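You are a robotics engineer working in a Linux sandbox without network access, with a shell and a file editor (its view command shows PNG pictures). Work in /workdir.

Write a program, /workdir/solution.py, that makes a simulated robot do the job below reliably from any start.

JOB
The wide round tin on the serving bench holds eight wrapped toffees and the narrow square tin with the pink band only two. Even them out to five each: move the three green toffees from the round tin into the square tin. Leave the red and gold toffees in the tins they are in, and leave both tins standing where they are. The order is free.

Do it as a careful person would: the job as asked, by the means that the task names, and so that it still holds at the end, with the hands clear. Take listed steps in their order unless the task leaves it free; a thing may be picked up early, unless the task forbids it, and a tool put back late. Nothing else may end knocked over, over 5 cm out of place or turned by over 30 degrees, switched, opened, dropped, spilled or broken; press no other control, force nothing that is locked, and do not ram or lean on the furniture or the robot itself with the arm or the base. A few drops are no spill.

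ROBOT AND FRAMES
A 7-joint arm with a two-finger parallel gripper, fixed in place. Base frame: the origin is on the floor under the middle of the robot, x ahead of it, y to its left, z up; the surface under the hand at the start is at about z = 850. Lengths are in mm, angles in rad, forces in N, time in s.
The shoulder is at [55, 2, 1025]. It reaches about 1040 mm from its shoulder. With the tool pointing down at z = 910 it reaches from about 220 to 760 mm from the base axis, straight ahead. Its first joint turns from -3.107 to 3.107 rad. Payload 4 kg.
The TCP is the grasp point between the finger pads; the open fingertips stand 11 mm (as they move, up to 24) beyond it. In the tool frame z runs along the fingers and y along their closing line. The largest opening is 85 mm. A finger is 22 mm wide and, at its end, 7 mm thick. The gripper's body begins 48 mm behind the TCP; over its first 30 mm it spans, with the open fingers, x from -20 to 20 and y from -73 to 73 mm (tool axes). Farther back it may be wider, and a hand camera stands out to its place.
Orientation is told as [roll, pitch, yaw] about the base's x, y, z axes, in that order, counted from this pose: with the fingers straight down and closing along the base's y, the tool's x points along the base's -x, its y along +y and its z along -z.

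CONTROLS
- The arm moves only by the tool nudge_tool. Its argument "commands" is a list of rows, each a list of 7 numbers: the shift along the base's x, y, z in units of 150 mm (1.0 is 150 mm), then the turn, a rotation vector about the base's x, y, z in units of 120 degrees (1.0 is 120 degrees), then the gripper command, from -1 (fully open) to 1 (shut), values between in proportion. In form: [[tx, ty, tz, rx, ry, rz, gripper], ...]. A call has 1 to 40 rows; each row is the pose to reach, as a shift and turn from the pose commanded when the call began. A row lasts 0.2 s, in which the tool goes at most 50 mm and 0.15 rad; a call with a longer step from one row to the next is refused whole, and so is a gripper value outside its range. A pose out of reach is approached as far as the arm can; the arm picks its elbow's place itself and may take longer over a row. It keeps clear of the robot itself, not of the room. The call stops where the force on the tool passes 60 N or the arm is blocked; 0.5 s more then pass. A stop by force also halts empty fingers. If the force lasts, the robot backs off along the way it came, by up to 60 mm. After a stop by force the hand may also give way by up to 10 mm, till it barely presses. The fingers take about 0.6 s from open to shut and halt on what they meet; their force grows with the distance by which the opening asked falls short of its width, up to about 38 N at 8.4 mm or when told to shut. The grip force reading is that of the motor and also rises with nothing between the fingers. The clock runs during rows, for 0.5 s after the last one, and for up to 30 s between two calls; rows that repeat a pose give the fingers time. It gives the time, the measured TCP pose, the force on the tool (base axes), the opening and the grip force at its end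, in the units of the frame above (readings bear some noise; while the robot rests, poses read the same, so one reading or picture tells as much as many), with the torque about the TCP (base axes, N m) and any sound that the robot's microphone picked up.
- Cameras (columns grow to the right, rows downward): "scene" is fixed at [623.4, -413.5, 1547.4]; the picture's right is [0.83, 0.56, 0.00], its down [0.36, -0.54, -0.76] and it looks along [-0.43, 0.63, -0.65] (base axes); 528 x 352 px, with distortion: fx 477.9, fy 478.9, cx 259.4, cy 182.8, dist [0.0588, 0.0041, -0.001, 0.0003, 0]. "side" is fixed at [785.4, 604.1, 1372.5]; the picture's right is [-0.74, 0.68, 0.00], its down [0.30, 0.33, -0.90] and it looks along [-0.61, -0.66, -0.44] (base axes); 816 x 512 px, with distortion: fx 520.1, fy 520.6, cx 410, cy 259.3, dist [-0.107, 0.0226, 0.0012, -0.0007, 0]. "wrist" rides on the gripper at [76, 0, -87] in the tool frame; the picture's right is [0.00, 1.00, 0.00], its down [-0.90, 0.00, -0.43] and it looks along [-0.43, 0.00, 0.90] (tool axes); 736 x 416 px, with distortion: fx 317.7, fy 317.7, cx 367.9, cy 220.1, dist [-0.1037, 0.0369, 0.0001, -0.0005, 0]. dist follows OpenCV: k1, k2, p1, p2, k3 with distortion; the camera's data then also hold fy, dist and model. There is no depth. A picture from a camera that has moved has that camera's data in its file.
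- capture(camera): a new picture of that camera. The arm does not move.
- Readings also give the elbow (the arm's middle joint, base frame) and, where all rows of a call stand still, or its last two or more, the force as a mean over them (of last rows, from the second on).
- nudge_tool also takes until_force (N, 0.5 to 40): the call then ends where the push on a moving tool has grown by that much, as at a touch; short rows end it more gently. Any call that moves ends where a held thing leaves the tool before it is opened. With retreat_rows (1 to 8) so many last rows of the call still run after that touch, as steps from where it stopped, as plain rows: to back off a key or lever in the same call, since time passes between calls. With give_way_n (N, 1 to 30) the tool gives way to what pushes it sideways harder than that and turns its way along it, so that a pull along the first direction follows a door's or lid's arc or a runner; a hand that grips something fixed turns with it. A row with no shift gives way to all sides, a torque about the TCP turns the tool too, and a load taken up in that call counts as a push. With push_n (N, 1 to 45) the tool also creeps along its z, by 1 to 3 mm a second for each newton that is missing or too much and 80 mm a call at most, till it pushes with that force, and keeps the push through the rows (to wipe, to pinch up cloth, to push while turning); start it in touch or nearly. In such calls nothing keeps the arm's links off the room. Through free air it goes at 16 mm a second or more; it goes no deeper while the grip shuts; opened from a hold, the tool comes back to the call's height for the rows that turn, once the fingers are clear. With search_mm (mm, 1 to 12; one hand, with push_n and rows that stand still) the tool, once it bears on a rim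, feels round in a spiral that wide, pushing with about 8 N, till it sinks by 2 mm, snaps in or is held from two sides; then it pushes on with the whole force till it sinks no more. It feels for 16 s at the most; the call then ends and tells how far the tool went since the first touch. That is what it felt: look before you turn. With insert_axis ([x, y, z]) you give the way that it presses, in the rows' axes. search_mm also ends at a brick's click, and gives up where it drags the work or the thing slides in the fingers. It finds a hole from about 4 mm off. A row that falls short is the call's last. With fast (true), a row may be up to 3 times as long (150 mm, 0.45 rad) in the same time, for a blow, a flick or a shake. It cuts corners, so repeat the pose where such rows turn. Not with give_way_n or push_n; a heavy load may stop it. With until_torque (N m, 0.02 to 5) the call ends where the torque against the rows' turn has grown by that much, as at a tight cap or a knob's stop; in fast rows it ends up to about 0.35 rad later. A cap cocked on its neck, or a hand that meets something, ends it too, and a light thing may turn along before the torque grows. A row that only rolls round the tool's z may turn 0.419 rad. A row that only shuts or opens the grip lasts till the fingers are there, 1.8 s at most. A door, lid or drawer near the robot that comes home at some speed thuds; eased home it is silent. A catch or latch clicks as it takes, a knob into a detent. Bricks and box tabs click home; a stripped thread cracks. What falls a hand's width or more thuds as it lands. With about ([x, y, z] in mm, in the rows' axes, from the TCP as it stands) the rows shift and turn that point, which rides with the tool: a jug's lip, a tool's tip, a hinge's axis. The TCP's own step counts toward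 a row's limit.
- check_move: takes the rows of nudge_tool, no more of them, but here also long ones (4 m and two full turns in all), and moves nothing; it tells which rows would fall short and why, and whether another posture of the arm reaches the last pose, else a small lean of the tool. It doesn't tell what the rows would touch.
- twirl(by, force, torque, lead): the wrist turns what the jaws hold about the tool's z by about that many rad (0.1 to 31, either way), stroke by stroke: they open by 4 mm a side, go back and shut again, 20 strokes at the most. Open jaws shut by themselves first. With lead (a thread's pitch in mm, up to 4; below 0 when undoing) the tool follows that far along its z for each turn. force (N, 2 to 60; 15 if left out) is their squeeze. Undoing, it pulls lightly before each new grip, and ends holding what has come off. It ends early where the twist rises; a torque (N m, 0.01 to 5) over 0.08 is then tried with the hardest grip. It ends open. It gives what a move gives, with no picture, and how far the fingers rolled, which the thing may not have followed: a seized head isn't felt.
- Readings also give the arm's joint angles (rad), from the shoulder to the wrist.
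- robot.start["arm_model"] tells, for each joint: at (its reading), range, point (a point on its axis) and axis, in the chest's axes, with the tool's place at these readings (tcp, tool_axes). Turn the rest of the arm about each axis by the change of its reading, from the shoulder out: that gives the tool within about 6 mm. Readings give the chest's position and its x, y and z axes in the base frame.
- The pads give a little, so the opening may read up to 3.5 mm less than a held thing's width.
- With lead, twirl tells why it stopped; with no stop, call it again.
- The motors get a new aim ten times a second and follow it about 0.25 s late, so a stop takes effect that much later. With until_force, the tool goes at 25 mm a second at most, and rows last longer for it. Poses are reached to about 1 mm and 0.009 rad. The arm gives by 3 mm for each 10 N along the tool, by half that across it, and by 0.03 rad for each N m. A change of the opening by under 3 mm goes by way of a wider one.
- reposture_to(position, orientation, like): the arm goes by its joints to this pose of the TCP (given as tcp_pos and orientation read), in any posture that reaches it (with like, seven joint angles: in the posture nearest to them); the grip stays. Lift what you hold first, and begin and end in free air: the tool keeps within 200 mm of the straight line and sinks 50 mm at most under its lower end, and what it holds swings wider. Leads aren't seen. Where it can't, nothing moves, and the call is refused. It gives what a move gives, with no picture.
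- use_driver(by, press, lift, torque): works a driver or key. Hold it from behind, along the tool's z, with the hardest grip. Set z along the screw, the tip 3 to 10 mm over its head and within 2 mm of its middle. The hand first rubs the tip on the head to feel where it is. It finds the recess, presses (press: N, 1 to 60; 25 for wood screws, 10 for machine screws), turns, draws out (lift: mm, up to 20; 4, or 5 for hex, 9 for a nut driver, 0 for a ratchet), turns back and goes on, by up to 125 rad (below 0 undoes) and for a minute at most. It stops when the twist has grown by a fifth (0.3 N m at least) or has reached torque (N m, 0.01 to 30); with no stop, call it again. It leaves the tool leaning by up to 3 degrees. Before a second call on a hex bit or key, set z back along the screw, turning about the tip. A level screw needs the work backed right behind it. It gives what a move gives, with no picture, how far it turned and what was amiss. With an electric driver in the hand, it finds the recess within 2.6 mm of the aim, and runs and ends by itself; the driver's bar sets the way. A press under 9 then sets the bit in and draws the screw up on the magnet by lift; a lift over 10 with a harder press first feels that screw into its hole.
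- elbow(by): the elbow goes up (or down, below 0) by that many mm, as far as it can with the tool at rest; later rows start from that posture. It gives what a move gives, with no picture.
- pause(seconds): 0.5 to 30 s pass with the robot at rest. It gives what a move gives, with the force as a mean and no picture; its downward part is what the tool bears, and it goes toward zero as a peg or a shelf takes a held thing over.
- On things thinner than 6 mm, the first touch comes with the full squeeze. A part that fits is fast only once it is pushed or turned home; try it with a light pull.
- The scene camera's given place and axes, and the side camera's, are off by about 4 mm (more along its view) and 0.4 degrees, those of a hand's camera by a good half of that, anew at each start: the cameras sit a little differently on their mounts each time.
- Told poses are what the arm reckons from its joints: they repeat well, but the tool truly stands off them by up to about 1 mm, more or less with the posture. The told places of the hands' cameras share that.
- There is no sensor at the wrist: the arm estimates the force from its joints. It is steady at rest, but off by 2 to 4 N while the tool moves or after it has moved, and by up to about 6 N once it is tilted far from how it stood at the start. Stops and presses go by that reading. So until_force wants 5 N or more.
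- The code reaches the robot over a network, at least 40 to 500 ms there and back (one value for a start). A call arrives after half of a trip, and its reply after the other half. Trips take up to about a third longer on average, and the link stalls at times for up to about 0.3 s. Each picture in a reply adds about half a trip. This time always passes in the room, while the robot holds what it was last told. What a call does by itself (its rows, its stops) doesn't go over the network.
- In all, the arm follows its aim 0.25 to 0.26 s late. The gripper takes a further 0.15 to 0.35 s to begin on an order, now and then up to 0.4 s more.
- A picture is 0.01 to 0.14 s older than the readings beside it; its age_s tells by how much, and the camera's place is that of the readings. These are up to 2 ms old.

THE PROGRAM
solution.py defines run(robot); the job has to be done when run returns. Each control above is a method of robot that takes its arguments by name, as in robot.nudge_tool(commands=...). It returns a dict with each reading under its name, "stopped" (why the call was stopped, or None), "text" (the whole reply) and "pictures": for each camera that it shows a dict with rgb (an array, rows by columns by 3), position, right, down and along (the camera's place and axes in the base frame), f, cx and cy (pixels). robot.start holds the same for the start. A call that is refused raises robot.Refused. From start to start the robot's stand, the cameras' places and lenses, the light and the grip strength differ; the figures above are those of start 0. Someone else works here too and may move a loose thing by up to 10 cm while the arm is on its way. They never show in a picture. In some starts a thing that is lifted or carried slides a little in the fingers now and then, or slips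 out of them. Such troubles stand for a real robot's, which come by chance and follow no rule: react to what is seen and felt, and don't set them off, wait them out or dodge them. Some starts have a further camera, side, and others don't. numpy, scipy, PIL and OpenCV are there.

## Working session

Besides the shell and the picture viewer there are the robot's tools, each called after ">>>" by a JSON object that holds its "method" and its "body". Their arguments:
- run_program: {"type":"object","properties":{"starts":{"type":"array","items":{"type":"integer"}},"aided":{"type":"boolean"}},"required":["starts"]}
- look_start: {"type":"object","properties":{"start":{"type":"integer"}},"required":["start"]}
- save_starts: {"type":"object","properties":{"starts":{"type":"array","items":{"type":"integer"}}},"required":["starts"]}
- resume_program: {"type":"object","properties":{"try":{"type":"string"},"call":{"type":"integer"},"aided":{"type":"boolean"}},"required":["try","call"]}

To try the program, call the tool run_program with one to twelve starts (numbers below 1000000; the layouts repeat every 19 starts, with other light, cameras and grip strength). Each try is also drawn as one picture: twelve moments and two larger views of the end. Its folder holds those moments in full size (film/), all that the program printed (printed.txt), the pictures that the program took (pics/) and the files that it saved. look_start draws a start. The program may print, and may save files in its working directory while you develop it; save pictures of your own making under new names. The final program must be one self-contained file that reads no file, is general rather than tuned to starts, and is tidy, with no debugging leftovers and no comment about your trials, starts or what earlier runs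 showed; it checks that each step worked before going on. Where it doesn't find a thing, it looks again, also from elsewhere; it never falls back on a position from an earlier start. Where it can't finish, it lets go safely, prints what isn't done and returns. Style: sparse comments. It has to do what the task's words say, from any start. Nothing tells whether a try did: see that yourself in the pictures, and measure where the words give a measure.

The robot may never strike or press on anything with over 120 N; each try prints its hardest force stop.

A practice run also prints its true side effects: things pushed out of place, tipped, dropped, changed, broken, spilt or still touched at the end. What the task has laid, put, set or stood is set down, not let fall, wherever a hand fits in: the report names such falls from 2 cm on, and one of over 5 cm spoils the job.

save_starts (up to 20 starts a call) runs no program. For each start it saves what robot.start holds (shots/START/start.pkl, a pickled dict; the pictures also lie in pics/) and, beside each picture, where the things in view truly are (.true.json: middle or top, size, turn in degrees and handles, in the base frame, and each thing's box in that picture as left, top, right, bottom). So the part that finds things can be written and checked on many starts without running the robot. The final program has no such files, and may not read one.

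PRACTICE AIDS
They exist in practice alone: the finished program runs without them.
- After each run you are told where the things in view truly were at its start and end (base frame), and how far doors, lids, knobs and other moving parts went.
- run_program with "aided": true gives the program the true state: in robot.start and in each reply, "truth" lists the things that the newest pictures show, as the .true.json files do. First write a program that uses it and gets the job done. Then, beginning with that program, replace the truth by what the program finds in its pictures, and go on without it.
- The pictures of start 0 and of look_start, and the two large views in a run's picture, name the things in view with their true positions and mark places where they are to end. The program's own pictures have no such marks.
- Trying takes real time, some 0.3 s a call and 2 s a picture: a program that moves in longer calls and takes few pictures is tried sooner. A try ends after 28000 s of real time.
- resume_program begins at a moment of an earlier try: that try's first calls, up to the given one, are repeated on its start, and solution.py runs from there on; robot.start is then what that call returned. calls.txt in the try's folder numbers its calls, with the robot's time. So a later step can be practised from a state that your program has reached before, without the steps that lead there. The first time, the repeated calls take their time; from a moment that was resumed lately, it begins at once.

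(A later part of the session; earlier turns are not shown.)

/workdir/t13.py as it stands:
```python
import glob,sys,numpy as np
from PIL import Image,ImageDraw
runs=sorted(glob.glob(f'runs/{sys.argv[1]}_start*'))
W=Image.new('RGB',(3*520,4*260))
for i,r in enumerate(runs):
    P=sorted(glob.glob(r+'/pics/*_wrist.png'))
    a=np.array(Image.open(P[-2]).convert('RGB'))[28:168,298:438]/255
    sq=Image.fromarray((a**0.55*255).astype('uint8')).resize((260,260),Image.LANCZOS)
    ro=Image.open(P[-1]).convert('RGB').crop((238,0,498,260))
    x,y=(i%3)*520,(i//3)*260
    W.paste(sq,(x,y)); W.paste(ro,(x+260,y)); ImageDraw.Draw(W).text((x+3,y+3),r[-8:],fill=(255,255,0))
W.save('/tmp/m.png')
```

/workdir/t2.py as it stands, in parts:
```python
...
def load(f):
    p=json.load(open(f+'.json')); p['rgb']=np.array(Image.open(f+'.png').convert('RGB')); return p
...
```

View /tmp/m.png

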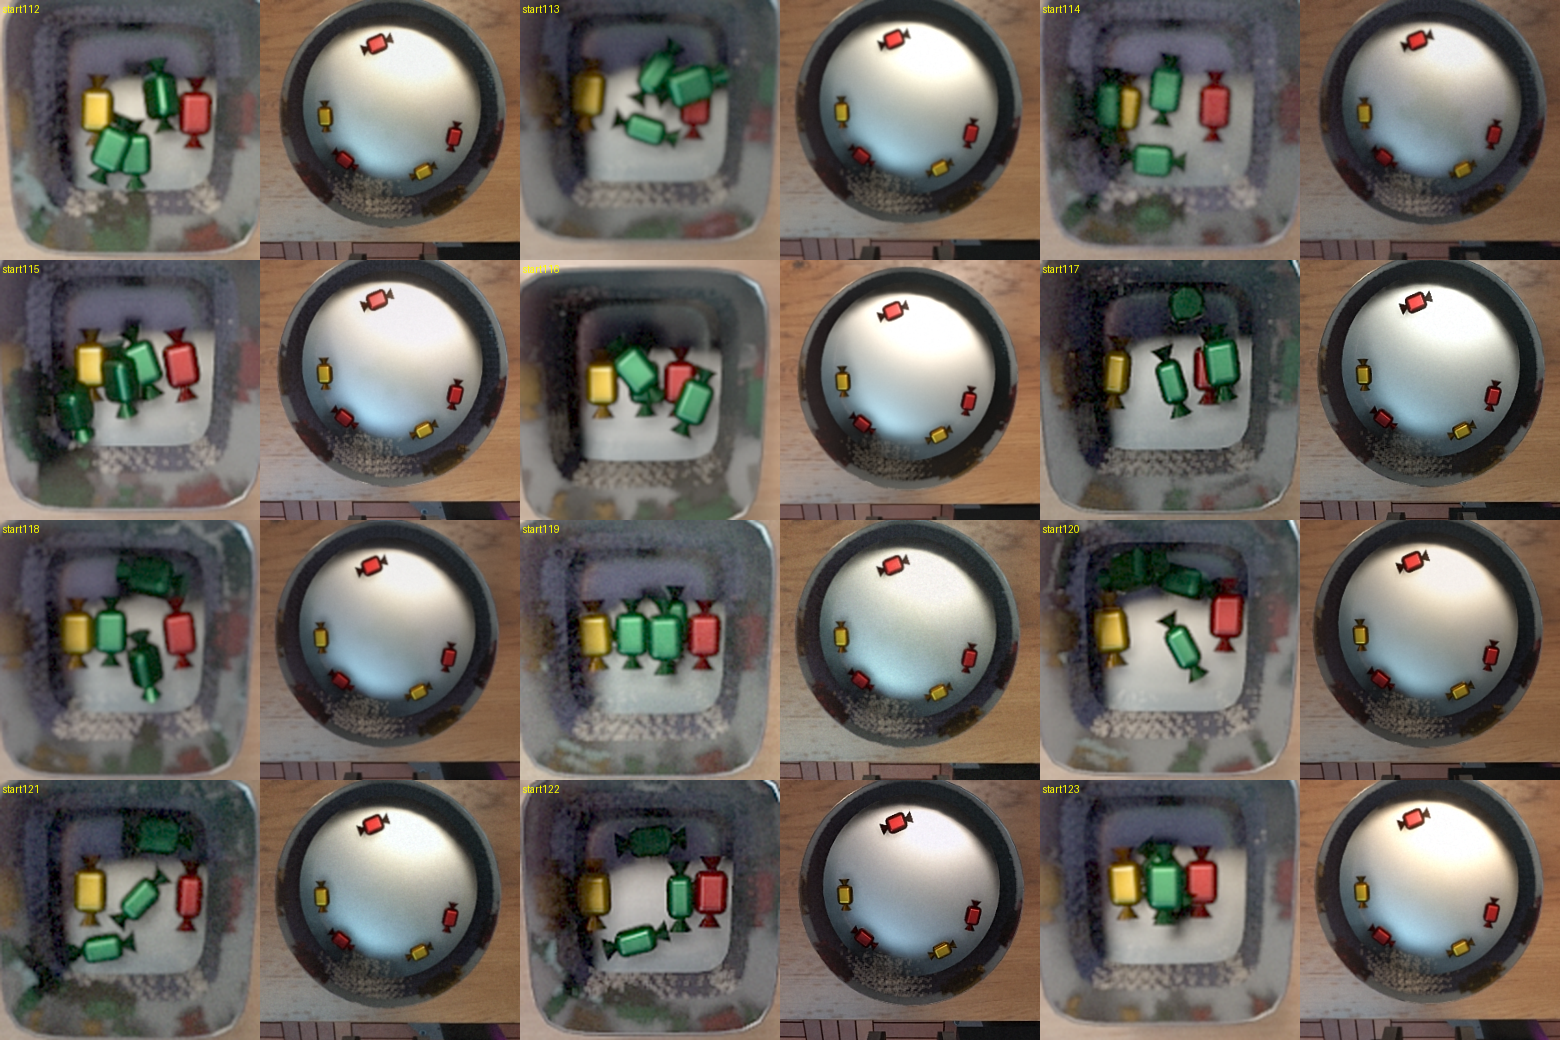

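>>> {"method": "run_program", "body": {"starts": [1307,5021,20488,73119,140006,262147,333331,480017,555019,690713,812345,999983]}}

```text
start 1307: the program ran to its end; ended at 125 s after 69 calls; force stops 0; side effects: none; picture: runs/022_start1307/film.png
truly, at the start (base frame, mm): wrapped toffee middle [448.0, 300.0, 860.0], turned 0.0 degrees; empty tea tin middle [420.0, 50.0, 906.0], turned 0.0 degrees; wrapped toffee middle [405.0, 326.0, 860.0], turned 0.0 degrees; wrapped toffee middle [405.0, 274.0, 860.0], turned 0.0 degrees; tin of toffees middle [420.0, 300.0, 888.0], turned 0.0 degrees; wrapped toffee middle [363.0, 267.0, 860.0], turned -63.0 degrees; wrapped toffee middle [376.0, 349.0, 860.0], turned -130.0 degrees; wrapped toffee middle [400.0, 237.0, 860.0], turned -9.0 degrees; wrapped toffee middle [420.0, 366.0, 860.0], turned 180.0 degrees; wrapped toffee middle [485.0, 314.0, 860.0], turned 111.0 degrees; wrapped toffee middle [420.0, 66.0, 860.0], turned 0.0 degrees; coffee capsule middle [580.0, 440.0, 863.0], turned 25.0 degrees; cream candle button middle [620.0, 519.0, 887.0], slid to -0.0 (shut 0.0, open 2.0); tea bag middle [575.0, 60.0, 853.0]; coffee capsule middle [665.0, 440.0, 863.0], turned 25.0 degrees
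truly, at the end (base frame, mm): wrapped toffee middle [406.0, 34.0, 861.0], turned -180.0 degrees; empty tea tin middle [420.0, 50.0, 906.0], turned 0.0 degrees; wrapped toffee middle [399.0, 56.0, 864.0], turned 56.0 degrees; wrapped toffee middle [436.0, 52.0, 860.0], turned -19.0 degrees; tin of toffees middle [420.0, 300.0, 888.0], turned 0.0 degrees; wrapped toffee middle [363.0, 267.0, 860.0], turned -63.0 degrees; wrapped toffee middle [376.0, 349.0, 860.0], turned -130.0 degrees; wrapped toffee middle [400.0, 237.0, 860.0], turned -9.0 degrees; wrapped toffee middle [420.0, 366.0, 860.0], turned 180.0 degrees; wrapped toffee middle [485.0, 314.0, 860.0], turned 111.0 degrees; wrapped toffee middle [420.0, 70.0, 860.0], turned -1.0 degrees; coffee capsule middle [580.0, 440.0, 863.0], turned 25.0 degrees; cream candle button middle [620.0, 519.0, 887.0], slid to -0.0 (shut 0.0, open 2.0); coffee capsule middle [665.0, 440.0, 863.0], turned 25.0 degrees; tea bag middle [575.0, 60.0, 853.0]; battery candle middle [620.0, 530.0, 879.0], turned 0.0 degrees
truly, parts that move: cream candle button slides from 0 (shut) to 2 (open) mm: -0 at the start, -0 to -0 on the way, -0 at the end
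Done: the three green toffees are in the square tin.

start 5021: the program ran to its end; ended at 134 s after 71 calls; force stops 0; side effects: none; picture: runs/022_start5021/film.png
truly, at the start (base frame, mm): wrapped toffee middle [448.0, 300.0, 860.0], turned 0.0 degrees; empty tea tin middle [420.0, 50.0, 906.0], turned 0.0 degrees; wrapped toffee middle [405.0, 326.0, 860.0], turned 0.0 degrees; wrapped toffee middle [405.0, 274.0, 860.0], turned 0.0 degrees; wrapped toffee middle [363.0, 267.0, 860.0], turned -63.0 degrees; tin of toffees middle [420.0, 300.0, 888.0], turned 0.0 degrees; wrapped toffee middle [400.0, 237.0, 860.0], turned -9.0 degrees; wrapped toffee middle [376.0, 349.0, 860.0], turned -130.0 degrees; wrapped toffee middle [420.0, 366.0, 860.0], turned 180.0 degrees; wrapped toffee middle [485.0, 314.0, 860.0], turned 111.0 degrees
truly, at the end (base frame, mm): empty tea tin middle [420.0, 50.0, 906.0], turned 0.0 degrees; wrapped toffee middle [415.0, 66.0, 872.0], turned 10.0 degrees; wrapped toffee middle [419.0, 53.0, 860.0], turned 6.0 degrees; tin of toffees middle [420.0, 300.0, 888.0], turned 0.0 degrees; wrapped toffee middle [363.0, 267.0, 860.0], turned -63.0 degrees; wrapped toffee middle [376.0, 349.0, 860.0], turned -130.0 degrees; wrapped toffee middle [400.0, 237.0, 860.0], turned -9.0 degrees; wrapped toffee middle [420.0, 366.0, 860.0], turned -180.0 degrees; wrapped toffee middle [485.0, 314.0, 860.0], turned 111.0 degrees; coffee capsule middle [580.0, 440.0, 863.0], turned 25.0 degrees; cream candle button middle [620.0, 519.0, 887.0], slid to -0.0 (shut 0.0, open 2.0); coffee capsule middle [665.0, 440.0, 863.0], turned 25.0 degrees; tea bag middle [575.0, 60.0, 853.0]; battery candle middle [620.0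, 530.0, 879.0], turned 0.0 degrees
truly, parts that move: cream candle button slides from 0 (shut) to 2 (open) mm: -0 at the start, -0 to -0 on the way, -0 at the end
Done: the three green toffees are in the square tin.

start 20488: the program ran to its end; ended at 142 s after 71 calls; force stops 0; side effects: none; picture: runs/022_start20488/film.png
truly, at the start (base frame, mm): wrapped toffee middle [448.0, 250.0, 860.0], turned 0.0 degrees; empty tea tin middle [420.0, 0.0, 906.0], turned 0.0 degrees; wrapped toffee middle [405.0, 276.0, 860.0], turned 0.0 degrees; wrapped toffee middle [405.0, 224.0, 860.0], turned 0.0 degrees; wrapped toffee middle [400.0, 187.0, 860.0], turned -9.0 degrees; wrapped toffee middle [363.0, 217.0, 860.0], turned -63.0 degrees; tin of toffees middle [420.0, 250.0, 888.0], turned 0.0 degrees; wrapped toffee middle [376.0, 299.0, 860.0], turned -130.0 degrees; wrapped toffee middle [420.0, 16.0, 860.0], turned 0.0 degrees; wrapped toffee middle [485.0, 264.0, 860.0], turned 111.0 degrees; wrapped toffee middle [420.0, 316.0, 860.0], turned 180.0 degrees; wrapped toffee middle [420.0, -16.0, 860.0], turned 0.0 degrees
truly, at the end (base frame, mm): wrapped toffee middle [420.0, 7.0, 872.0], turned 2.0 degrees; empty tea tin middle [420.0, 0.0, 906.0], turned 0.0 degrees; wrapped toffee middle [418.0, 26.0, 873.0], turned -4.0 degrees; wrapped toffee middle [420.0, -2.0, 860.0], turned 0.0 degrees; tin of toffees middle [420.0, 250.0, 888.0], turned 0.0 degrees; wrapped toffee middle [363.0, 217.0, 860.0], turned -63.0 degrees; wrapped toffee middle [376.0, 299.0, 860.0], turned -130.0 degrees; wrapped toffee middle [400.0, 187.0, 860.0], turned -9.0 degrees; wrapped toffee middle [420.0, 316.0, 860.0], turned 180.0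 degrees; wrapped toffee middle [485.0, 264.0, 860.0], turned 111.0 degrees; coffee capsule middle [580.0, 390.0, 863.0], turned 25.0 degrees; coffee capsule middle [665.0, 390.0, 863.0], turned 25.0 degrees; tea bag middle [575.0, 10.0, 853.0]; battery candle middle [620.0, 480.0, 879.0], turned 0.0 degrees
truly, parts that move: cream candle button slides from 0 (shut) to 2 (open) mm: -0 at the start, -0 to -0 on the way, -0 at the end
Done: the three green toffees are in the square tin.

start 73119: the program ran to its end; ended at 120 s after 69 calls; force stops 0; side effects: none; picture: runs/022_start73119/film.png
truly, at the start (base frame, mm): wrapped toffee middle [498.0, 250.0, 860.0], turned 0.0 degrees; empty tea tin middle [470.0, 0.0, 906.0], turned 0.0 degrees; wrapped toffee middle [455.0, 276.0, 860.0], turned 0.0 degrees; wrapped toffee middle [455.0, 224.0, 860.0], turned 0.0 degrees; wrapped toffee middle [470.0, 16.0, 860.0], turned 0.0 degrees; wrapped toffee middle [470.0, -16.0, 860.0], turned 0.0 degrees; wrapped toffee middle [450.0, 187.0, 860.0], turned -9.0 degrees; wrapped toffee middle [413.0, 217.0, 860.0], turned -63.0 degrees; tin of toffees middle [470.0, 250.0, 888.0], turned 0.0 degrees; tea bag middle [625.0, 10.0, 853.0]; tea bag middle [615.0, -65.0, 853.0]; wrapped toffee middle [426.0, 299.0, 860.0], turned -130.0 degrees; wrapped toffee middle [535.0, 264.0, 860.0], turned 111.0 degrees; wrapped toffee middle [470.0, 316.0, 860.0], turned 180.0 degrees; mug middle [680.0, -140.0, 897.0], turned -110.0 degrees
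truly, at the end (base frame, mm): wrapped toffee middle [469.0, -1.0, 872.0], turned 0.0 degrees; empty tea tin middle [470.0, 0.0, 906.0], turned 0.0 degrees; wrapped toffee middle [469.0, 4.0, 884.0], turned 2.0 degrees; wrapped toffee middle [469.0, -3.0, 860.0], turned 0.0 degrees; tin of toffees middle [470.0, 250.0, 888.0], turned 0.0 degrees; wrapped toffee middle [413.0, 217.0, 860.0], turned -63.0 degrees; wrapped toffee middle [426.0, 299.0, 860.0], turned -130.0 degrees; wrapped toffee middle [450.0, 187.0, 860.0], turned -9.0 degrees; wrapped toffee middle [470.0, 316.0, 860.0], turned -180.0 degrees; wrapped toffee middle [535.0, 264.0, 860.0], turned 111.0 degrees; wrapped toffee middle [470.0, 19.0, 860.0], turned -7.0 degrees; coffee capsule middle [630.0, 390.0, 863.0], turned 25.0 degrees; wrapped toffee middle [470.0, -18.0, 860.0], turned 0.0 degrees; coffee capsule middle [715.0, 390.0, 863.0], turned 25.0 degrees; tea bag middle [625.0, 10.0, 853.0]; battery candle middle [670.0, 480.0, 879.0], turned 0.0 degrees
truly, parts that move: cream candle button slides from 0 (shut) to 2 (open) mm: -0 at the start, -0 to -0 on the way, -0 at the end
Done: the three green toffees are in the square tin.

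start 140006: the program ran to its end; ended at 139 s after 69 calls; force stops 0; side effects: none; picture: runs/022_start140006/film.png
truly, at the start (base frame, mm): wrapped toffee middle [448.0, 300.0, 860.0], turned 0.0 degrees; empty tea tin middle [420.0, 50.0, 906.0], turned 0.0 degrees; wrapped toffee middle [405.0, 326.0, 860.0], turned 0.0 degrees; wrapped toffee middle [405.0, 274.0, 860.0], turned 0.0 degrees; wrapped toffee middle [363.0, 267.0, 860.0], turned -63.0 degrees; wrapped toffee middle [400.0, 237.0, 860.0], turned -9.0 degrees; tin of toffees middle [420.0, 300.0, 888.0], turned 0.0 degrees; wrapped toffee middle [376.0, 349.0, 860.0], turned -130.0 degrees; wrapped toffee middle [420.0, 366.0, 860.0], turned 180.0 degrees; wrapped toffee middle [420.0, 66.0, 860.0], turned 0.0 degrees; wrapped toffee middle [485.0, 314.0, 860.0], turned 111.0 degrees; wrapped toffee middle [420.0, 34.0, 860.0], turned 0.0 degrees
truly, at the end (base frame, mm): wrapped toffee middle [428.0, 44.0, 861.0], turned -160.0 degrees; empty tea tin middle [420.0, 50.0, 906.0], turned 0.0 degrees; wrapped toffee middle [402.0, 38.0, 864.0], turned 26.0 degrees; wrapped toffee middle [403.0, 54.0, 861.0], turned 9.0 degrees; tin of toffees middle [420.0, 300.0, 888.0], turned 0.0 degrees; wrapped toffee middle [363.0, 267.0, 860.0], turned -63.0 degrees; wrapped toffee middle [376.0, 349.0, 860.0], turned -130.0 degrees; wrapped toffee middle [400.0, 237.0, 860.0], turned -9.0 degrees; wrapped toffee middle [420.0, 366.0, 860.0], turned -180.0 degrees; wrapped toffee middle [485.0, 314.0, 860.0], turned 111.0 degrees; wrapped toffee middle [420.0, 69.0, 860.0], turned 1.0 degrees; coffee capsule middle [580.0, 440.0, 863.0], turned 25.0 degrees; wrapped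 toffee middle [421.0, 24.0, 860.0], turned 0.0 degrees; cream candle button middle [620.0, 519.0, 887.0], slid to -0.0 (shut 0.0, open 2.0); coffee capsule middle [665.0, 440.0, 863.0], turned 25.0 degrees; tea bag middle [575.0, 60.0, 853.0]
truly, parts that move: cream candle button slides from 0 (shut) to 2 (open) mm: -0 at the start, -0 to -0 on the way, -0 at the end; top serving bench drawer slides from 0 (shut) to 638 (open) mm: 0 at the start, 0 to 0 on the way, 0 at the end
Done: the three green toffees are in the square tin.

start 262147: the program ran to its end; ended at 121 s after 69 calls; force stops 0; side effects: none; picture: runs/022_start262147/film.png
truly, at the start (base frame, mm): wrapped toffee middle [498.0, 250.0, 860.0], turned 0.0 degrees; empty tea tin middle [470.0, 0.0, 906.0], turned 0.0 degrees; wrapped toffee middle [455.0, 276.0, 860.0], turned 0.0 degrees; wrapped toffee middle [455.0, 224.0, 860.0], turned 0.0 degrees; wrapped toffee middle [413.0, 217.0, 860.0], turned -63.0 degrees; wrapped toffee middle [426.0, 299.0, 860.0], turned -130.0 degrees; tin of toffees middle [470.0, 250.0, 888.0], turned 0.0 degrees; wrapped toffee middle [450.0, 187.0, 860.0], turned -9.0 degrees; wrapped toffee middle [470.0, 316.0, 860.0], turned 180.0 degrees; wrapped toffee middle [535.0, 264.0, 860.0], turned 111.0 degrees
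truly, at the end (base frame, mm): empty tea tin middle [470.0, 0.0, 906.0], turned 0.0 degrees; wrapped toffee middle [463.0, 7.0, 866.0], turned 53.0 degrees; wrapped toffee middle [482.0, -5.0, 861.0], turned -68.0 degrees; tin of toffees middle [471.0, 250.0, 888.0], turned 0.0 degrees; wrapped toffee middle [414.0, 217.0, 860.0], turned -63.0 degrees; wrapped toffee middle [427.0, 299.0, 860.0], turned -130.0 degrees; wrapped toffee middle [450.0, 188.0, 860.0], turned -9.0 degrees; wrapped toffee middle [471.0, 316.0, 860.0], turned -180.0 degrees; wrapped toffee middle [535.0, 264.0, 860.0], turned 111.0 degrees; coffee capsule middle [630.0, 390.0, 863.0], turned 25.0 degrees; cream candle button middle [670.0, 469.0, 887.0], slid to -0.0 (shut 0.0, open 2.0); coffee capsule middle [715.0, 390.0, 863.0], turned 25.0 degrees; tea bag middle [625.0, 10.0, 853.0]; battery candle middle [670.0, 480.0, 879.0], turned 0.0 degrees
truly, parts that move: cream candle button slides from 0 (shut) to 2 (open) mm: -0 at the start, -0 to -0 on the way, -0 at the end
Done: the three green toffees are in the square tin.

start 333331: the program ran to its end; ended at 136 s after 69 calls; force stops 0; side effects: none; picture: runs/022_start333331/film.png
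truly, at the start (base frame, mm): wrapped toffee middle [448.0, 300.0, 860.0], turned 0.0 degrees; empty tea tin middle [420.0, 50.0, 906.0], turned 0.0 degrees; wrapped toffee middle [405.0, 326.0, 860.0], turned 0.0 degrees; wrapped toffee middle [405.0, 274.0, 860.0], turned 0.0 degrees; wrapped toffee middle [420.0, 34.0, 860.0], turned 0.0 degrees; wrapped toffee middle [420.0, 66.0, 860.0], turned 0.0 degrees; wrapped toffee middle [400.0, 237.0, 860.0], turned -9.0 degrees; tea bag middle [565.0, -15.0, 853.0]; tea bag middle [575.0, 60.0, 853.0]; wrapped toffee middle [363.0, 267.0, 860.0], turned -63.0 degrees; mug middle [630.0, -90.0, 897.0], turned -110.0 degrees; tin of toffees middle [420.0, 300.0, 888.0], turned 0.0 degrees; wrapped toffee middle [485.0, 314.0, 860.0], turned 111.0 degrees; mug middle [610.0, -220.0, 897.0], turned -60.0 degrees; wrapped toffee middle [376.0, 349.0, 860.0], turned -130.0 degrees; wrapped toffee middle [420.0, 366.0, 860.0], turned 180.0 degrees
truly, at the end (base frame, mm): wrapped toffee middle [441.0, 40.0, 875.0], turned 57.0 degrees; empty tea tin middle [420.0, 50.0, 906.0], turned 0.0 degrees; wrapped toffee middle [427.0, 53.0, 865.0], turned 7.0 degrees; wrapped toffee middle [437.0, 35.0, 861.0], turned -9.0 degrees; tin of toffees middle [420.0, 300.0, 888.0], turned 0.0 degrees; wrapped toffee middle [363.0, 267.0, 860.0], turned -63.0 degrees; wrapped toffee middle [376.0, 349.0, 860.0], turned -130.0 degrees; wrapped toffee middle [400.0, 237.0, 860.0], turned -9.0 degrees; wrapped toffee middle [420.0, 366.0, 860.0], turned -180.0 degrees; wrapped toffee middle [485.0, 314.0, 860.0], turned 111.0 degrees; coffee capsule middle [580.0, 440.0, 863.0], turned 25.0 degrees; wrapped toffee middle [414.0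, 26.0, 860.0], turned -10.0 degrees; cream candle button middle [620.0, 519.0, 887.0], slid to -0.0 (shut 0.0, open 2.0); coffee capsule middle [665.0, 440.0, 863.0], turned 25.0 degrees; tea bag middle [575.0, 60.0, 853.0]; battery candle middle [620.0, 530.0, 879.0], turned 0.0 degrees
truly, parts that move: cream candle button slides from 0 (shut) to 2 (open) mm: -0 at the start, -0 to -0 on the way, -0 at the end; top serving bench drawer slides from 0 (shut) to 638 (open) mm: 0 at the start, 0 to 0 on the way, 0 at the end
Done: the three green toffees are in the square tin.

start 480017: the program ran to its end; ended at 127 s after 69 calls; force stops 0; side effects: none; picture: runs/022_start480017/film.png
truly, at the start (base frame, mm): wrapped toffee middle [498.0, 250.0, 860.0], turned 0.0 degrees; empty tea tin middle [470.0, 0.0, 906.0], turned 0.0 degrees; wrapped toffee middle [455.0, 276.0, 860.0], turned 0.0 degrees; wrapped toffee middle [455.0, 224.0, 860.0], turned 0.0 degrees; wrapped toffee middle [450.0, 187.0, 860.0], turned -9.0 degrees; tea bag middle [615.0, -65.0, 853.0]; wrapped toffee middle [413.0, 217.0, 860.0], turned -63.0 degrees; tea bag middle [625.0, 10.0, 853.0]; tin of toffees middle [470.0, 250.0, 888.0], turned 0.0 degrees; mug middle [680.0, -140.0, 897.0], turned -110.0 degrees; mug middle [660.0, -270.0, 897.0], turned -60.0 degrees
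truly, at the end (base frame, mm): wrapped toffee middle [467.0, 15.0, 874.0], turned 10.0 degrees; empty tea tin middle [470.0, 0.0, 906.0], turned 0.0 degrees; wrapped toffee middle [443.0, -1.0, 869.0], turned -139.0 degrees; tin of toffees middle [470.0, 250.0, 888.0], turned 0.0 degrees; wrapped toffee middle [413.0, 217.0, 860.0], turned -63.0 degrees; wrapped toffee middle [426.0, 299.0, 860.0], turned -130.0 degrees; wrapped toffee middle [450.0, 187.0, 860.0], turned -9.0 degrees; wrapped toffee middle [470.0, 316.0, 860.0], turned -180.0 degrees; wrapped toffee middle [535.0, 264.0, 860.0], turned 111.0 degrees; coffee capsule middle [630.0, 390.0, 863.0], turned 25.0 degrees; cream candle button middle [670.0, 469.0, 887.0], slid to -0.0 (shut 0.0, open 2.0); coffee capsule middle [715.0, 390.0, 863.0], turned 25.0 degrees; tea bag middle [625.0, 10.0, 853.0]; battery candle middle [670.0, 480.0, 879.0], turned 0.0 degrees
truly, parts that move: cream candle button slides from 0 (shut) to 2 (open) mm: -0 at the start, -0 to -0 on the way, -0 at the end; top serving bench drawer slides from 0 (shut) to 638 (open) mm: 0 at the start, 0 to 0 on the way, 0 at the end
Done: the three green toffees are in the square tin.

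start 555019: the program ran to its end; ended at 141 s after 69 calls; force stops 0; side effects: none; picture: runs/022_start555019/film.png
truly, at the start (base frame, mm): wrapped toffee middle [448.0, 300.0, 860.0], turned 0.0 degrees; empty tea tin middle [420.0, 50.0, 906.0], turned 0.0 degrees; wrapped toffee middle [405.0, 326.0, 860.0], turned 0.0 degrees; wrapped toffee middle [405.0, 274.0, 860.0], turned 0.0 degrees; wrapped toffee middle [420.0, 66.0, 860.0], turned 0.0 degrees; mug middle [630.0, -90.0, 897.0], turned -110.0 degrees; mug middle [610.0, -220.0, 897.0], turned -60.0 degrees; tea bag middle [565.0, -15.0, 853.0]; tea bag middle [575.0, 60.0, 853.0]; teapot lid middle [816.0, -133.0, 979.0], turned -70.0 degrees; milk jug middle [730.0, 70.0, 900.0], turned -100.0 degrees; wrapped toffee middle [400.0, 237.0, 860.0], turned -9.0 degrees
truly, at the end (base frame, mm): wrapped toffee middle [434.0, 29.0, 870.0], turned -160.0 degrees; empty tea tin middle [420.0, 50.0, 906.0], turned 0.0 degrees; wrapped toffee middle [427.0, 49.0, 861.0], turned 31.0 degrees; wrapped toffee middle [403.0, 60.0, 861.0], turned -63.0 degrees; tin of toffees middle [420.0, 300.0, 888.0], turned 0.0 degrees; wrapped toffee middle [363.0, 267.0, 860.0], turned -63.0 degrees; wrapped toffee middle [376.0, 349.0, 860.0], turned -130.0 degrees; wrapped toffee middle [400.0, 237.0, 860.0], turned -9.0 degrees; wrapped toffee middle [420.0, 366.0, 860.0], turned 180.0 degrees; wrapped toffee middle [485.0, 314.0, 860.0], turned 111.0 degrees; coffee capsule middle [580.0, 440.0, 863.0], turned 25.0 degrees; wrapped toffee middle [426.0, 68.0, 860.0], turned -5.0 degrees; cream candle button middle [620.0, 519.0, 887.0], slid to -0.0 (shut 0.0, open 2.0); coffee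 capsule middle [665.0, 440.0, 863.0], turned 25.0 degrees; tea bag middle [575.0, 60.0, 853.0]; battery candle middle [620.0, 530.0, 879.0], turned 0.0 degrees
truly, parts that move: cream candle button slides from 0 (shut) to 2 (open) mm: -0 at the start, -0 to -0 on the way, -0 at the end
Done: the three green toffees are in the square tin.

start 690713: the program ran to its end; ended at 125 s after 69 calls; force stops 0; side effects: none; picture: runs/022_start690713/film.png
truly, at the start (base frame, mm): wrapped toffee middle [448.0, 250.0, 860.0], turned 0.0 degrees; empty tea tin middle [420.0, 0.0, 906.0], turned 0.0 degrees; wrapped toffee middle [405.0, 276.0, 860.0], turned 0.0 degrees; wrapped toffee middle [405.0, 224.0, 860.0], turned 0.0 degrees; wrapped toffee middle [376.0, 299.0, 860.0], turned -130.0 degrees; wrapped toffee middle [363.0, 217.0, 860.0], turned -63.0 degrees; wrapped toffee middle [420.0, 316.0, 860.0], turned 180.0 degrees; tin of toffees middle [420.0, 250.0, 888.0], turned 0.0 degrees; wrapped toffee middle [400.0, 187.0, 860.0], turned -9.0 degrees
truly, at the end (base frame, mm): wrapped toffee middle [399.0, 14.0, 867.0], turned 101.0 degrees; empty tea tin middle [420.0, 0.0, 906.0], turned 0.0 degrees; wrapped toffee middle [441.0, 14.0, 861.0], turned -81.0 degrees; wrapped toffee middle [419.0, -6.0, 861.0], turned 7.0 degrees; tin of toffees middle [420.0, 250.0, 888.0], turned 0.0 degrees; wrapped toffee middle [363.0, 217.0, 860.0], turned -63.0 degrees; wrapped toffee middle [376.0, 299.0, 860.0], turned -130.0 degrees; wrapped toffee middle [400.0, 187.0, 860.0], turned -9.0 degrees; wrapped toffee middle [420.0, 316.0, 860.0], turned -180.0 degrees; wrapped toffee middle [485.0, 264.0, 860.0], turned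 111.0 degrees; wrapped toffee middle [419.0, 24.0, 860.0], turned 2.0 degrees; coffee capsule middle [580.0, 390.0, 863.0], turned 25.0 degrees; coffee capsule middle [665.0, 390.0, 863.0], turned 25.0 degrees; tea bag middle [575.0, 10.0, 853.0]; battery candle middle [620.0, 480.0, 879.0], turned 0.0 degrees
truly, parts that move: cream candle button slides from 0 (shut) to 2 (open) mm: -0 at the start, -0 to -0 on the way, -0 at the end
Done: the three green toffees are in the square tin.

start 812345: the program ran to its end; ended at 145 s after 69 calls; force stops 0; side effects: none; picture: runs/022_start812345/film.png
truly, at the start (base frame, mm): wrapped toffee middle [448.0, 250.0, 860.0], turned 0.0 degrees; empty tea tin middle [420.0, 0.0, 906.0], turned 0.0 degrees; wrapped toffee middle [405.0, 276.0, 860.0], turned 0.0 degrees; wrapped toffee middle [405.0, 224.0, 860.0], turned 0.0 degrees; tin of toffees middle [420.0, 250.0, 888.0], turned 0.0 degrees; wrapped toffee middle [363.0, 217.0, 860.0], turned -63.0 degrees; wrapped toffee middle [400.0, 187.0, 860.0], turned -9.0 degrees; wrapped toffee middle [376.0, 299.0, 860.0], turned -130.0 degrees; wrapped toffee middle [420.0, 316.0, 860.0], turned 180.0 degrees; wrapped toffee middle [485.0, 264.0, 860.0], turned 111.0 degrees; wrapped toffee middle [420.0, 16.0, 860.0], turned 0.0 degrees; coffee capsule middle [580.0, 390.0, 863.0], turned 25.0 degrees; tea bag middle [575.0, 10.0, 853.0]; coffee capsule middle [665.0, 390.0, 863.0], turned 25.0 degrees; battery candle middle [620.0, 480.0, 879.0], turned 0.0 degrees
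truly, at the end (base frame, mm): wrapped toffee middle [404.0, 2.0, 860.0], turned 10.0 degrees; empty tea tin middle [420.0, 0.0, 906.0], turned 0.0 degrees; wrapped toffee middle [442.0, -2.0, 860.0], turned 76.0 degrees; wrapped toffee middle [402.0, -15.0, 861.0], turned 14.0 degrees; tin of toffees middle [420.0, 250.0, 888.0], turned 0.0 degrees; wrapped toffee middle [363.0, 217.0, 860.0], turned -63.0 degrees; wrapped toffee middle [376.0, 299.0, 860.0], turned -130.0 degrees; wrapped toffee middle [400.0, 187.0, 860.0], turned -9.0 degrees; wrapped toffee middle [420.0, 316.0, 860.0], turned -180.0 degrees; wrapped toffee middle [485.0, 264.0, 860.0], turned 111.0 degrees; wrapped toffee middle [420.0, 22.0, 860.0], turned -2.0 degrees; coffee capsule middle [580.0, 390.0, 863.0], turned 25.0 degrees; coffee capsule middle [665.0, 390.0, 863.0], turned 25.0 degrees; tea bag middle [575.0, 10.0, 853.0]; battery candle middle [620.0, 480.0, 879.0], turned 0.0 degrees
truly, parts that move: cream candle button slides from 0 (shut) to 2 (open) mm: -0 at the start, -0 to -0 on the way, -0 at the end; top serving bench drawer slides from 0 (shut) to 638 (open) mm: 0 at the start, 0 to 0 on the way, 0 at the end
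Done: the three green toffees are in the square tin.

start 999983: the program ran to its end; ended at 133 s after 69 calls; force stops 0; side effects: none; picture: runs/022_start999983/film.png
truly, at the start (base frame, mm): wrapped toffee middle [448.0, 300.0, 860.0], turned 0.0 degrees; empty tea tin middle [420.0, 50.0, 906.0], turned 0.0 degrees; wrapped toffee middle [405.0, 326.0, 860.0], turned 0.0 degrees; wrapped toffee middle [405.0, 274.0, 860.0], turned 0.0 degrees; wrapped toffee middle [363.0, 267.0, 860.0], turned -63.0 degrees; wrapped toffee middle [376.0, 349.0, 860.0], turned -130.0 degrees; tin of toffees middle [420.0, 300.0, 888.0], turned 0.0 degrees; wrapped toffee middle [400.0, 237.0, 860.0], turned -9.0 degrees; wrapped toffee middle [420.0, 366.0, 860.0], turned 180.0 degrees; wrapped toffee middle [485.0, 314.0, 860.0], turned 111.0 degrees
truly, at the end (base frame, mm): wrapped toffee middle [423.0, 60.0, 860.0], turned 176.0 degrees; empty tea tin middle [420.0, 50.0, 906.0], turned 0.0 degrees; wrapped toffee middle [402.0, 41.0, 860.0], turned -17.0 degrees; wrapped toffee middle [439.0, 45.0, 861.0], turned 2.0 degrees; tin of toffees middle [420.0, 300.0, 888.0], turned 0.0 degrees; wrapped toffee middle [363.0, 267.0, 860.0], turned -63.0 degrees; wrapped toffee middle [376.0, 349.0, 860.0], turned -130.0 degrees; wrapped toffee middle [400.0, 237.0, 860.0], turned -9.0 degrees; wrapped toffee middle [420.0, 366.0, 860.0], turned 180.0 degrees; wrapped toffee middle [485.0, 314.0, 860.0], turned 111.0 degrees; wrapped toffee middle [421.0, 76.0, 860.0], turned -5.0 degrees; coffee capsule middle [580.0, 440.0, 863.0], turned 25.0 degrees; cream candle button middle [620.0, 519.0, 887.0], slid to -0.0 (shut 0.0, open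 2.0); coffee capsule middle [665.0, 440.0, 863.0], turned 25.0 degrees; tea bag middle [575.0, 60.0, 853.0]; battery candle middle [620.0, 530.0, 879.0], turned 0.0 degrees
truly, parts that move: cream candle button slides from 0 (shut) to 2 (open) mm: -0 at the start, -0 to -0 on the way, -0 at the end
Done: the three green toffees are in the square tin.
```

```bash
cd /workdir && python3 t13.py 022; cmp solution.py runs/022_start1307/solution.py && cmp solution.py runs/021_start112/solution.py && echo same; cp solution.py safe_solution.py; for s in 5021 20488 262147; do echo == $s; cut -c1-140 runs/022_start$s/calls.txt | sed -n 1,3p; done; diff <(awk '{print $2}' runs/022_start5021/calls.txt) <(awk '{print $2}' runs/022_start1307/calls.txt) | head
```

```text
same
== 5021
1 10.7 s reposture_to
2 13.0 s nudge_tool
3 13.2 s capture
== 20488
1 12.0 s reposture_to
2 13.8 s nudge_tool
3 14.1 s capture
== 262147
1 10.9 s reposture_to
2 12.9 s nudge_tool
3 12.9 s capture
1,11c1,11
< 10.7
< 13.0
< 13.2
< 14.5
< 14.7
< 17.8
< 18.1
< 21.1
< 21.3
```

View /tmp/m.png

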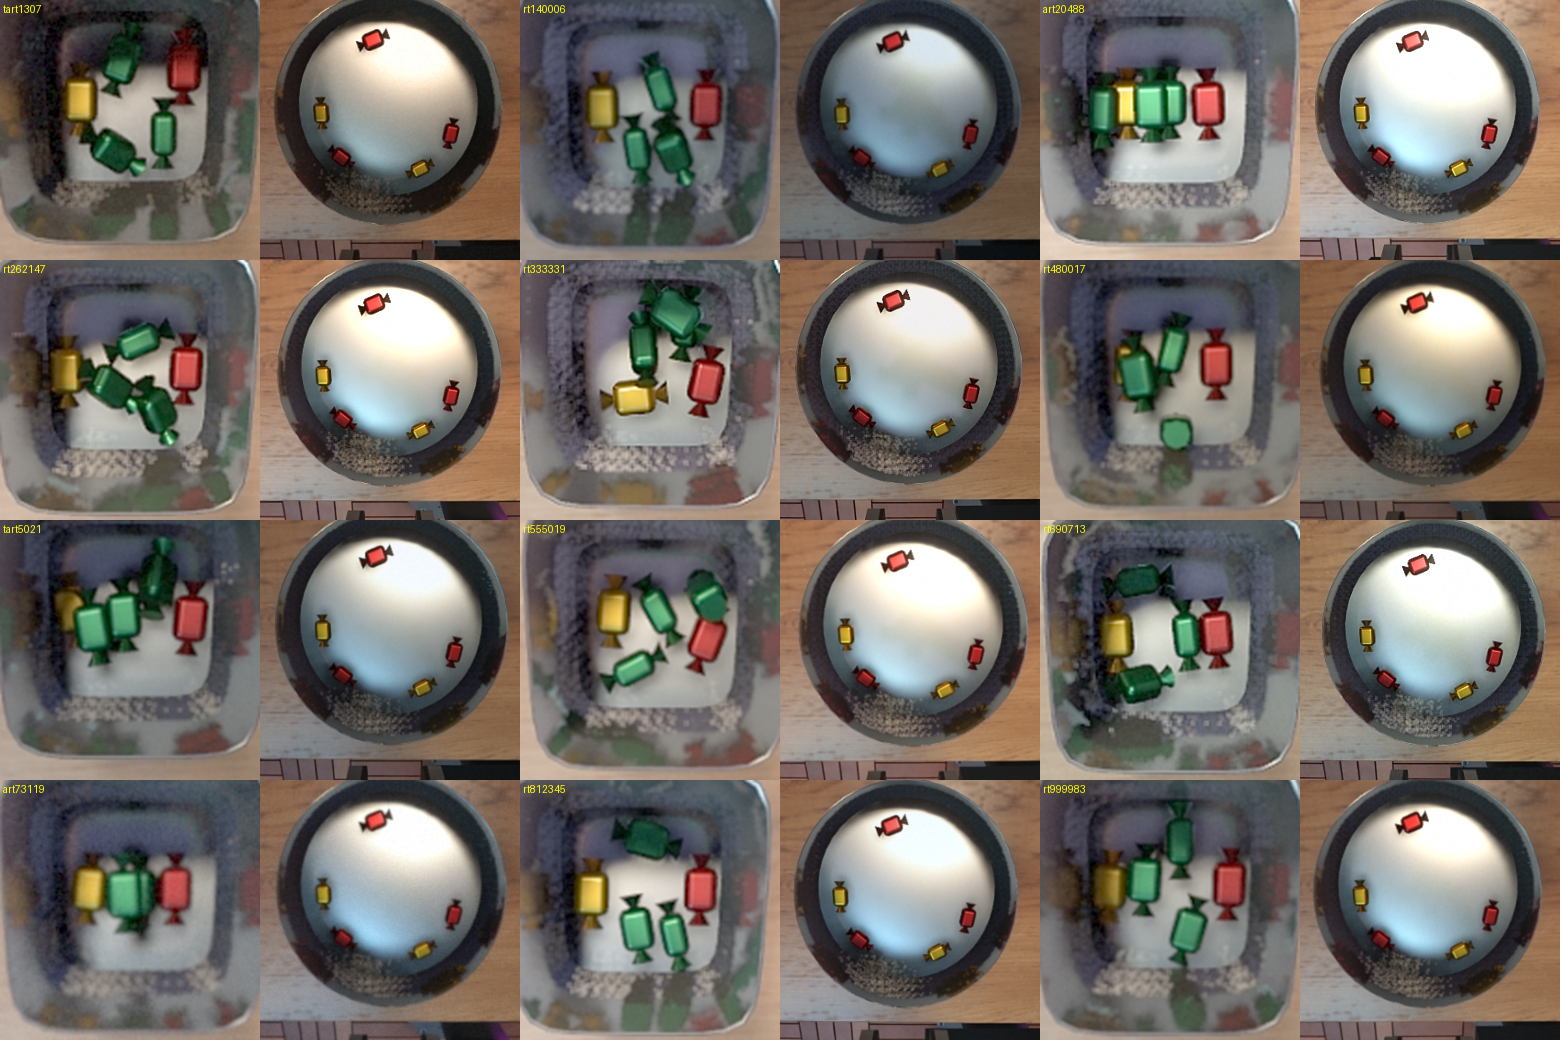

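```bash
cd /workdir && cat > t14.py <<'E'
import glob,json,re,sys
for f in sorted(sum([glob.glob(f'runs/{p}_start*/log.txt') for p in sys.argv[1:]],[])):
    L=open(f).read().split('\n'); out=[]; n=0
    for i,l in enumerate(L):
        if l.startswith('release') and n==0:
            n=1; out.append(l[13:33])
            mv=[x for x in L[i:i+9] if ' mv ' in x][:3]
            out.append(re.findall(r'\(([^)]*)\)',mv[-1])[0])
            s=[x for x in L[i:] if 'INSQ' in x][0]; out.append(' '.join('(%d,%d,%d y%d t%d)'%tuple(t) for t in json.loads(s.split('INSQ')[1])))
    print(f.split('/')[1][4:],*out)
E
python3 t14.py 010 011; cat > t15.py <<'E'
import glob,sys,numpy as np
from PIL import Image,ImageDraw
runs=sorted(sum([glob.glob(f'runs/{p}_start*') for p in sys.argv[1:]],[]))
import json
S=130;W=Image.new('RGB',(12*S,(len(runs)+3)//4*S))
for i,r in enumerate(runs):
    P=[p for p in sorted(glob.glob(r+'/pics/*_wrist.png'))[1:] if 1130<json.load(open(p[:-3]+'json'))['position'][2]<1146][-3:]
    for k,p in enumerate(P):
        a=np.array(Image.open(p).convert('RGB'))[43:153,313:423]/255
        W.paste(Image.fromarray((a**0.55*255).astype('uint8')).resize((S,S),Image.LANCZOS),((i%4*3+k)*S,i//4*S))
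    ImageDraw.Draw(W).text((i%4*3*S+2,i//4*S+2),r.split('start')[1],fill=(255,255,0))
W.save('/tmp/m.png')
E
python3 t15.py 021 022
```

```text
start10 [418.8  51.6 948.1]  418.50 51.10 947.70 (-2,-2,7 y14 t90) (-1,-19,6 y-6 t0) (-1,24,6 y16 t0)
start11 [468.6  -0.7 948.1]  468.60 -1.30 947.60 (-3,3,7 y-1 t90) (0,-19,6 y1 t0) (0,21,6 y0 t0)
start12 [418.7  50.3 948.1]  419.20 50.20 948.40 (2,-2,6 y-31 t0) (0,-21,6 y-9 t0) (1,21,6 y-6 t0)
start13 [419.2  50.  948.1]  419.50 50.50 948.30 (2,0,6 y-1 t0) (0,-17,6 y0 t0) (0,16,6 y1 t0)
start14 [419.7  49.1 948.1]  419.80 49.30 948.00 (-2,1,6 y-1 t0) (0,-16,6 y0 t0) (0,16,6 y0 t0)
start15 [419.9  51.1 948.1]  419.90 51.50 947.60 (-14,7,7 y-23 t90) (2,-23,6 y17 t0) (6,19,6 y7 t0)
start4 [469.4   0.7 948.1]  469.20 0.20 948.50 (0,0,6 y8 t0) (0,17,6 y2 t0) (0,-16,6 y1 t0)
start5 [420.5  49.4 948.1]  420.60 49.10 948.10 (-1,-9,7 y-13 t90) (0,22,6 y0 t0) (0,-25,6 y-2 t0)
start6 [419.4   2.2 948.1]  419.40 2.20 948.10 (-18,3,6 y-168 t0) (0,-17,6 y0 t0) (1,19,6 y-2 t0)
start7 [470.    0.9 948.1]  470.10 0.90 948.00 (-6,-3,6 y9 t0) (0,26,6 y3 t0) (2,-26,6 y0 t0)
start8 [419.1  49.5 948.1]  419.20 49.60 947.70 (-1,-6,7 y-1 t90) (0,21,6 y0 t0) (0,-26,6 y0 t0)
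start9 [470.2   0.  948.1]  470.50 -0.40 948.70 (0,0,6 y0 t0) (0,-17,6 y0 t0) (0,17,6 y1 t0)
start0 [419.5  -1.9 948.1]  419.00 -1.60 947.70 (-15,11,7 y144 t90) (0,-16,6 y0 t0) (2,26,6 y-3 t0)
start1 [469.   -0.3 948.1]  469.40 0.70 948.20 (-16,0,7 y160 t90) (1,-18,6 y3 t0) (1,17,6 y0 t0)
start10 [418.7  51.1 948.1]  418.70 51.70 947.90 (19,-15,7 y106 t90) (-8,-22,6 y-20 t0) (0,16,6 y0 t0)
start11 [468.7  -1.6 948.1]  468.70 -2.00 947.80 (-22,4,7 y110 t90) (1,-17,6 y3 t0) (1,16,6 y-1 t0)
start12 [418.7  50.  948.1]  354.70 49.20 1051.60 (0,-16,6 y0 t0) (0,16,6 y0 t0)
start15 [420.   50.8 948.1]  420.40 50.40 948.10 (13,0,12 y151 t139) (-1,18,6 y1 t0) (1,-17,6 y0 t0)
start16 [420.6  49.9 948.1]  420.00 49.80 948.20 (21,-10,12 y-100 t147) (-1,-18,6 y-11 t0) (1,17,6 y-1 t0)
start17 [419.1  50.6 948.1]  419.70 51.00 948.20 (-18,-1,10 y115 t89) (0,16,6 y0 t0) (1,-17,6 y2 t0)
start18 [419.1  50.9 948.1]  419.10 50.90 947.80 (-1,-1,18 y92 t1) (0,16,6 y0 t0) (0,-16,6 y0 t0)
start5 [420.5  49.1 948.1]  420.60 49.30 948.60 (1,20,27 y74 t90) (0,-16,6 y0 t0) (0,16,6 y0 t0)
start6 [419.3   1.7 948.1]  419.50 2.00 947.80 (3,-3,18 y73 t1) (0,17,6 y0 t0) (0,-16,6 y0 t0)
start8 [419.3  49.1 948.1]  419.90 49.50 948.00 (-1,0,18 y82 t0) (0,-16,6 y0 t0) (0,16,6 y0 t0)
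```

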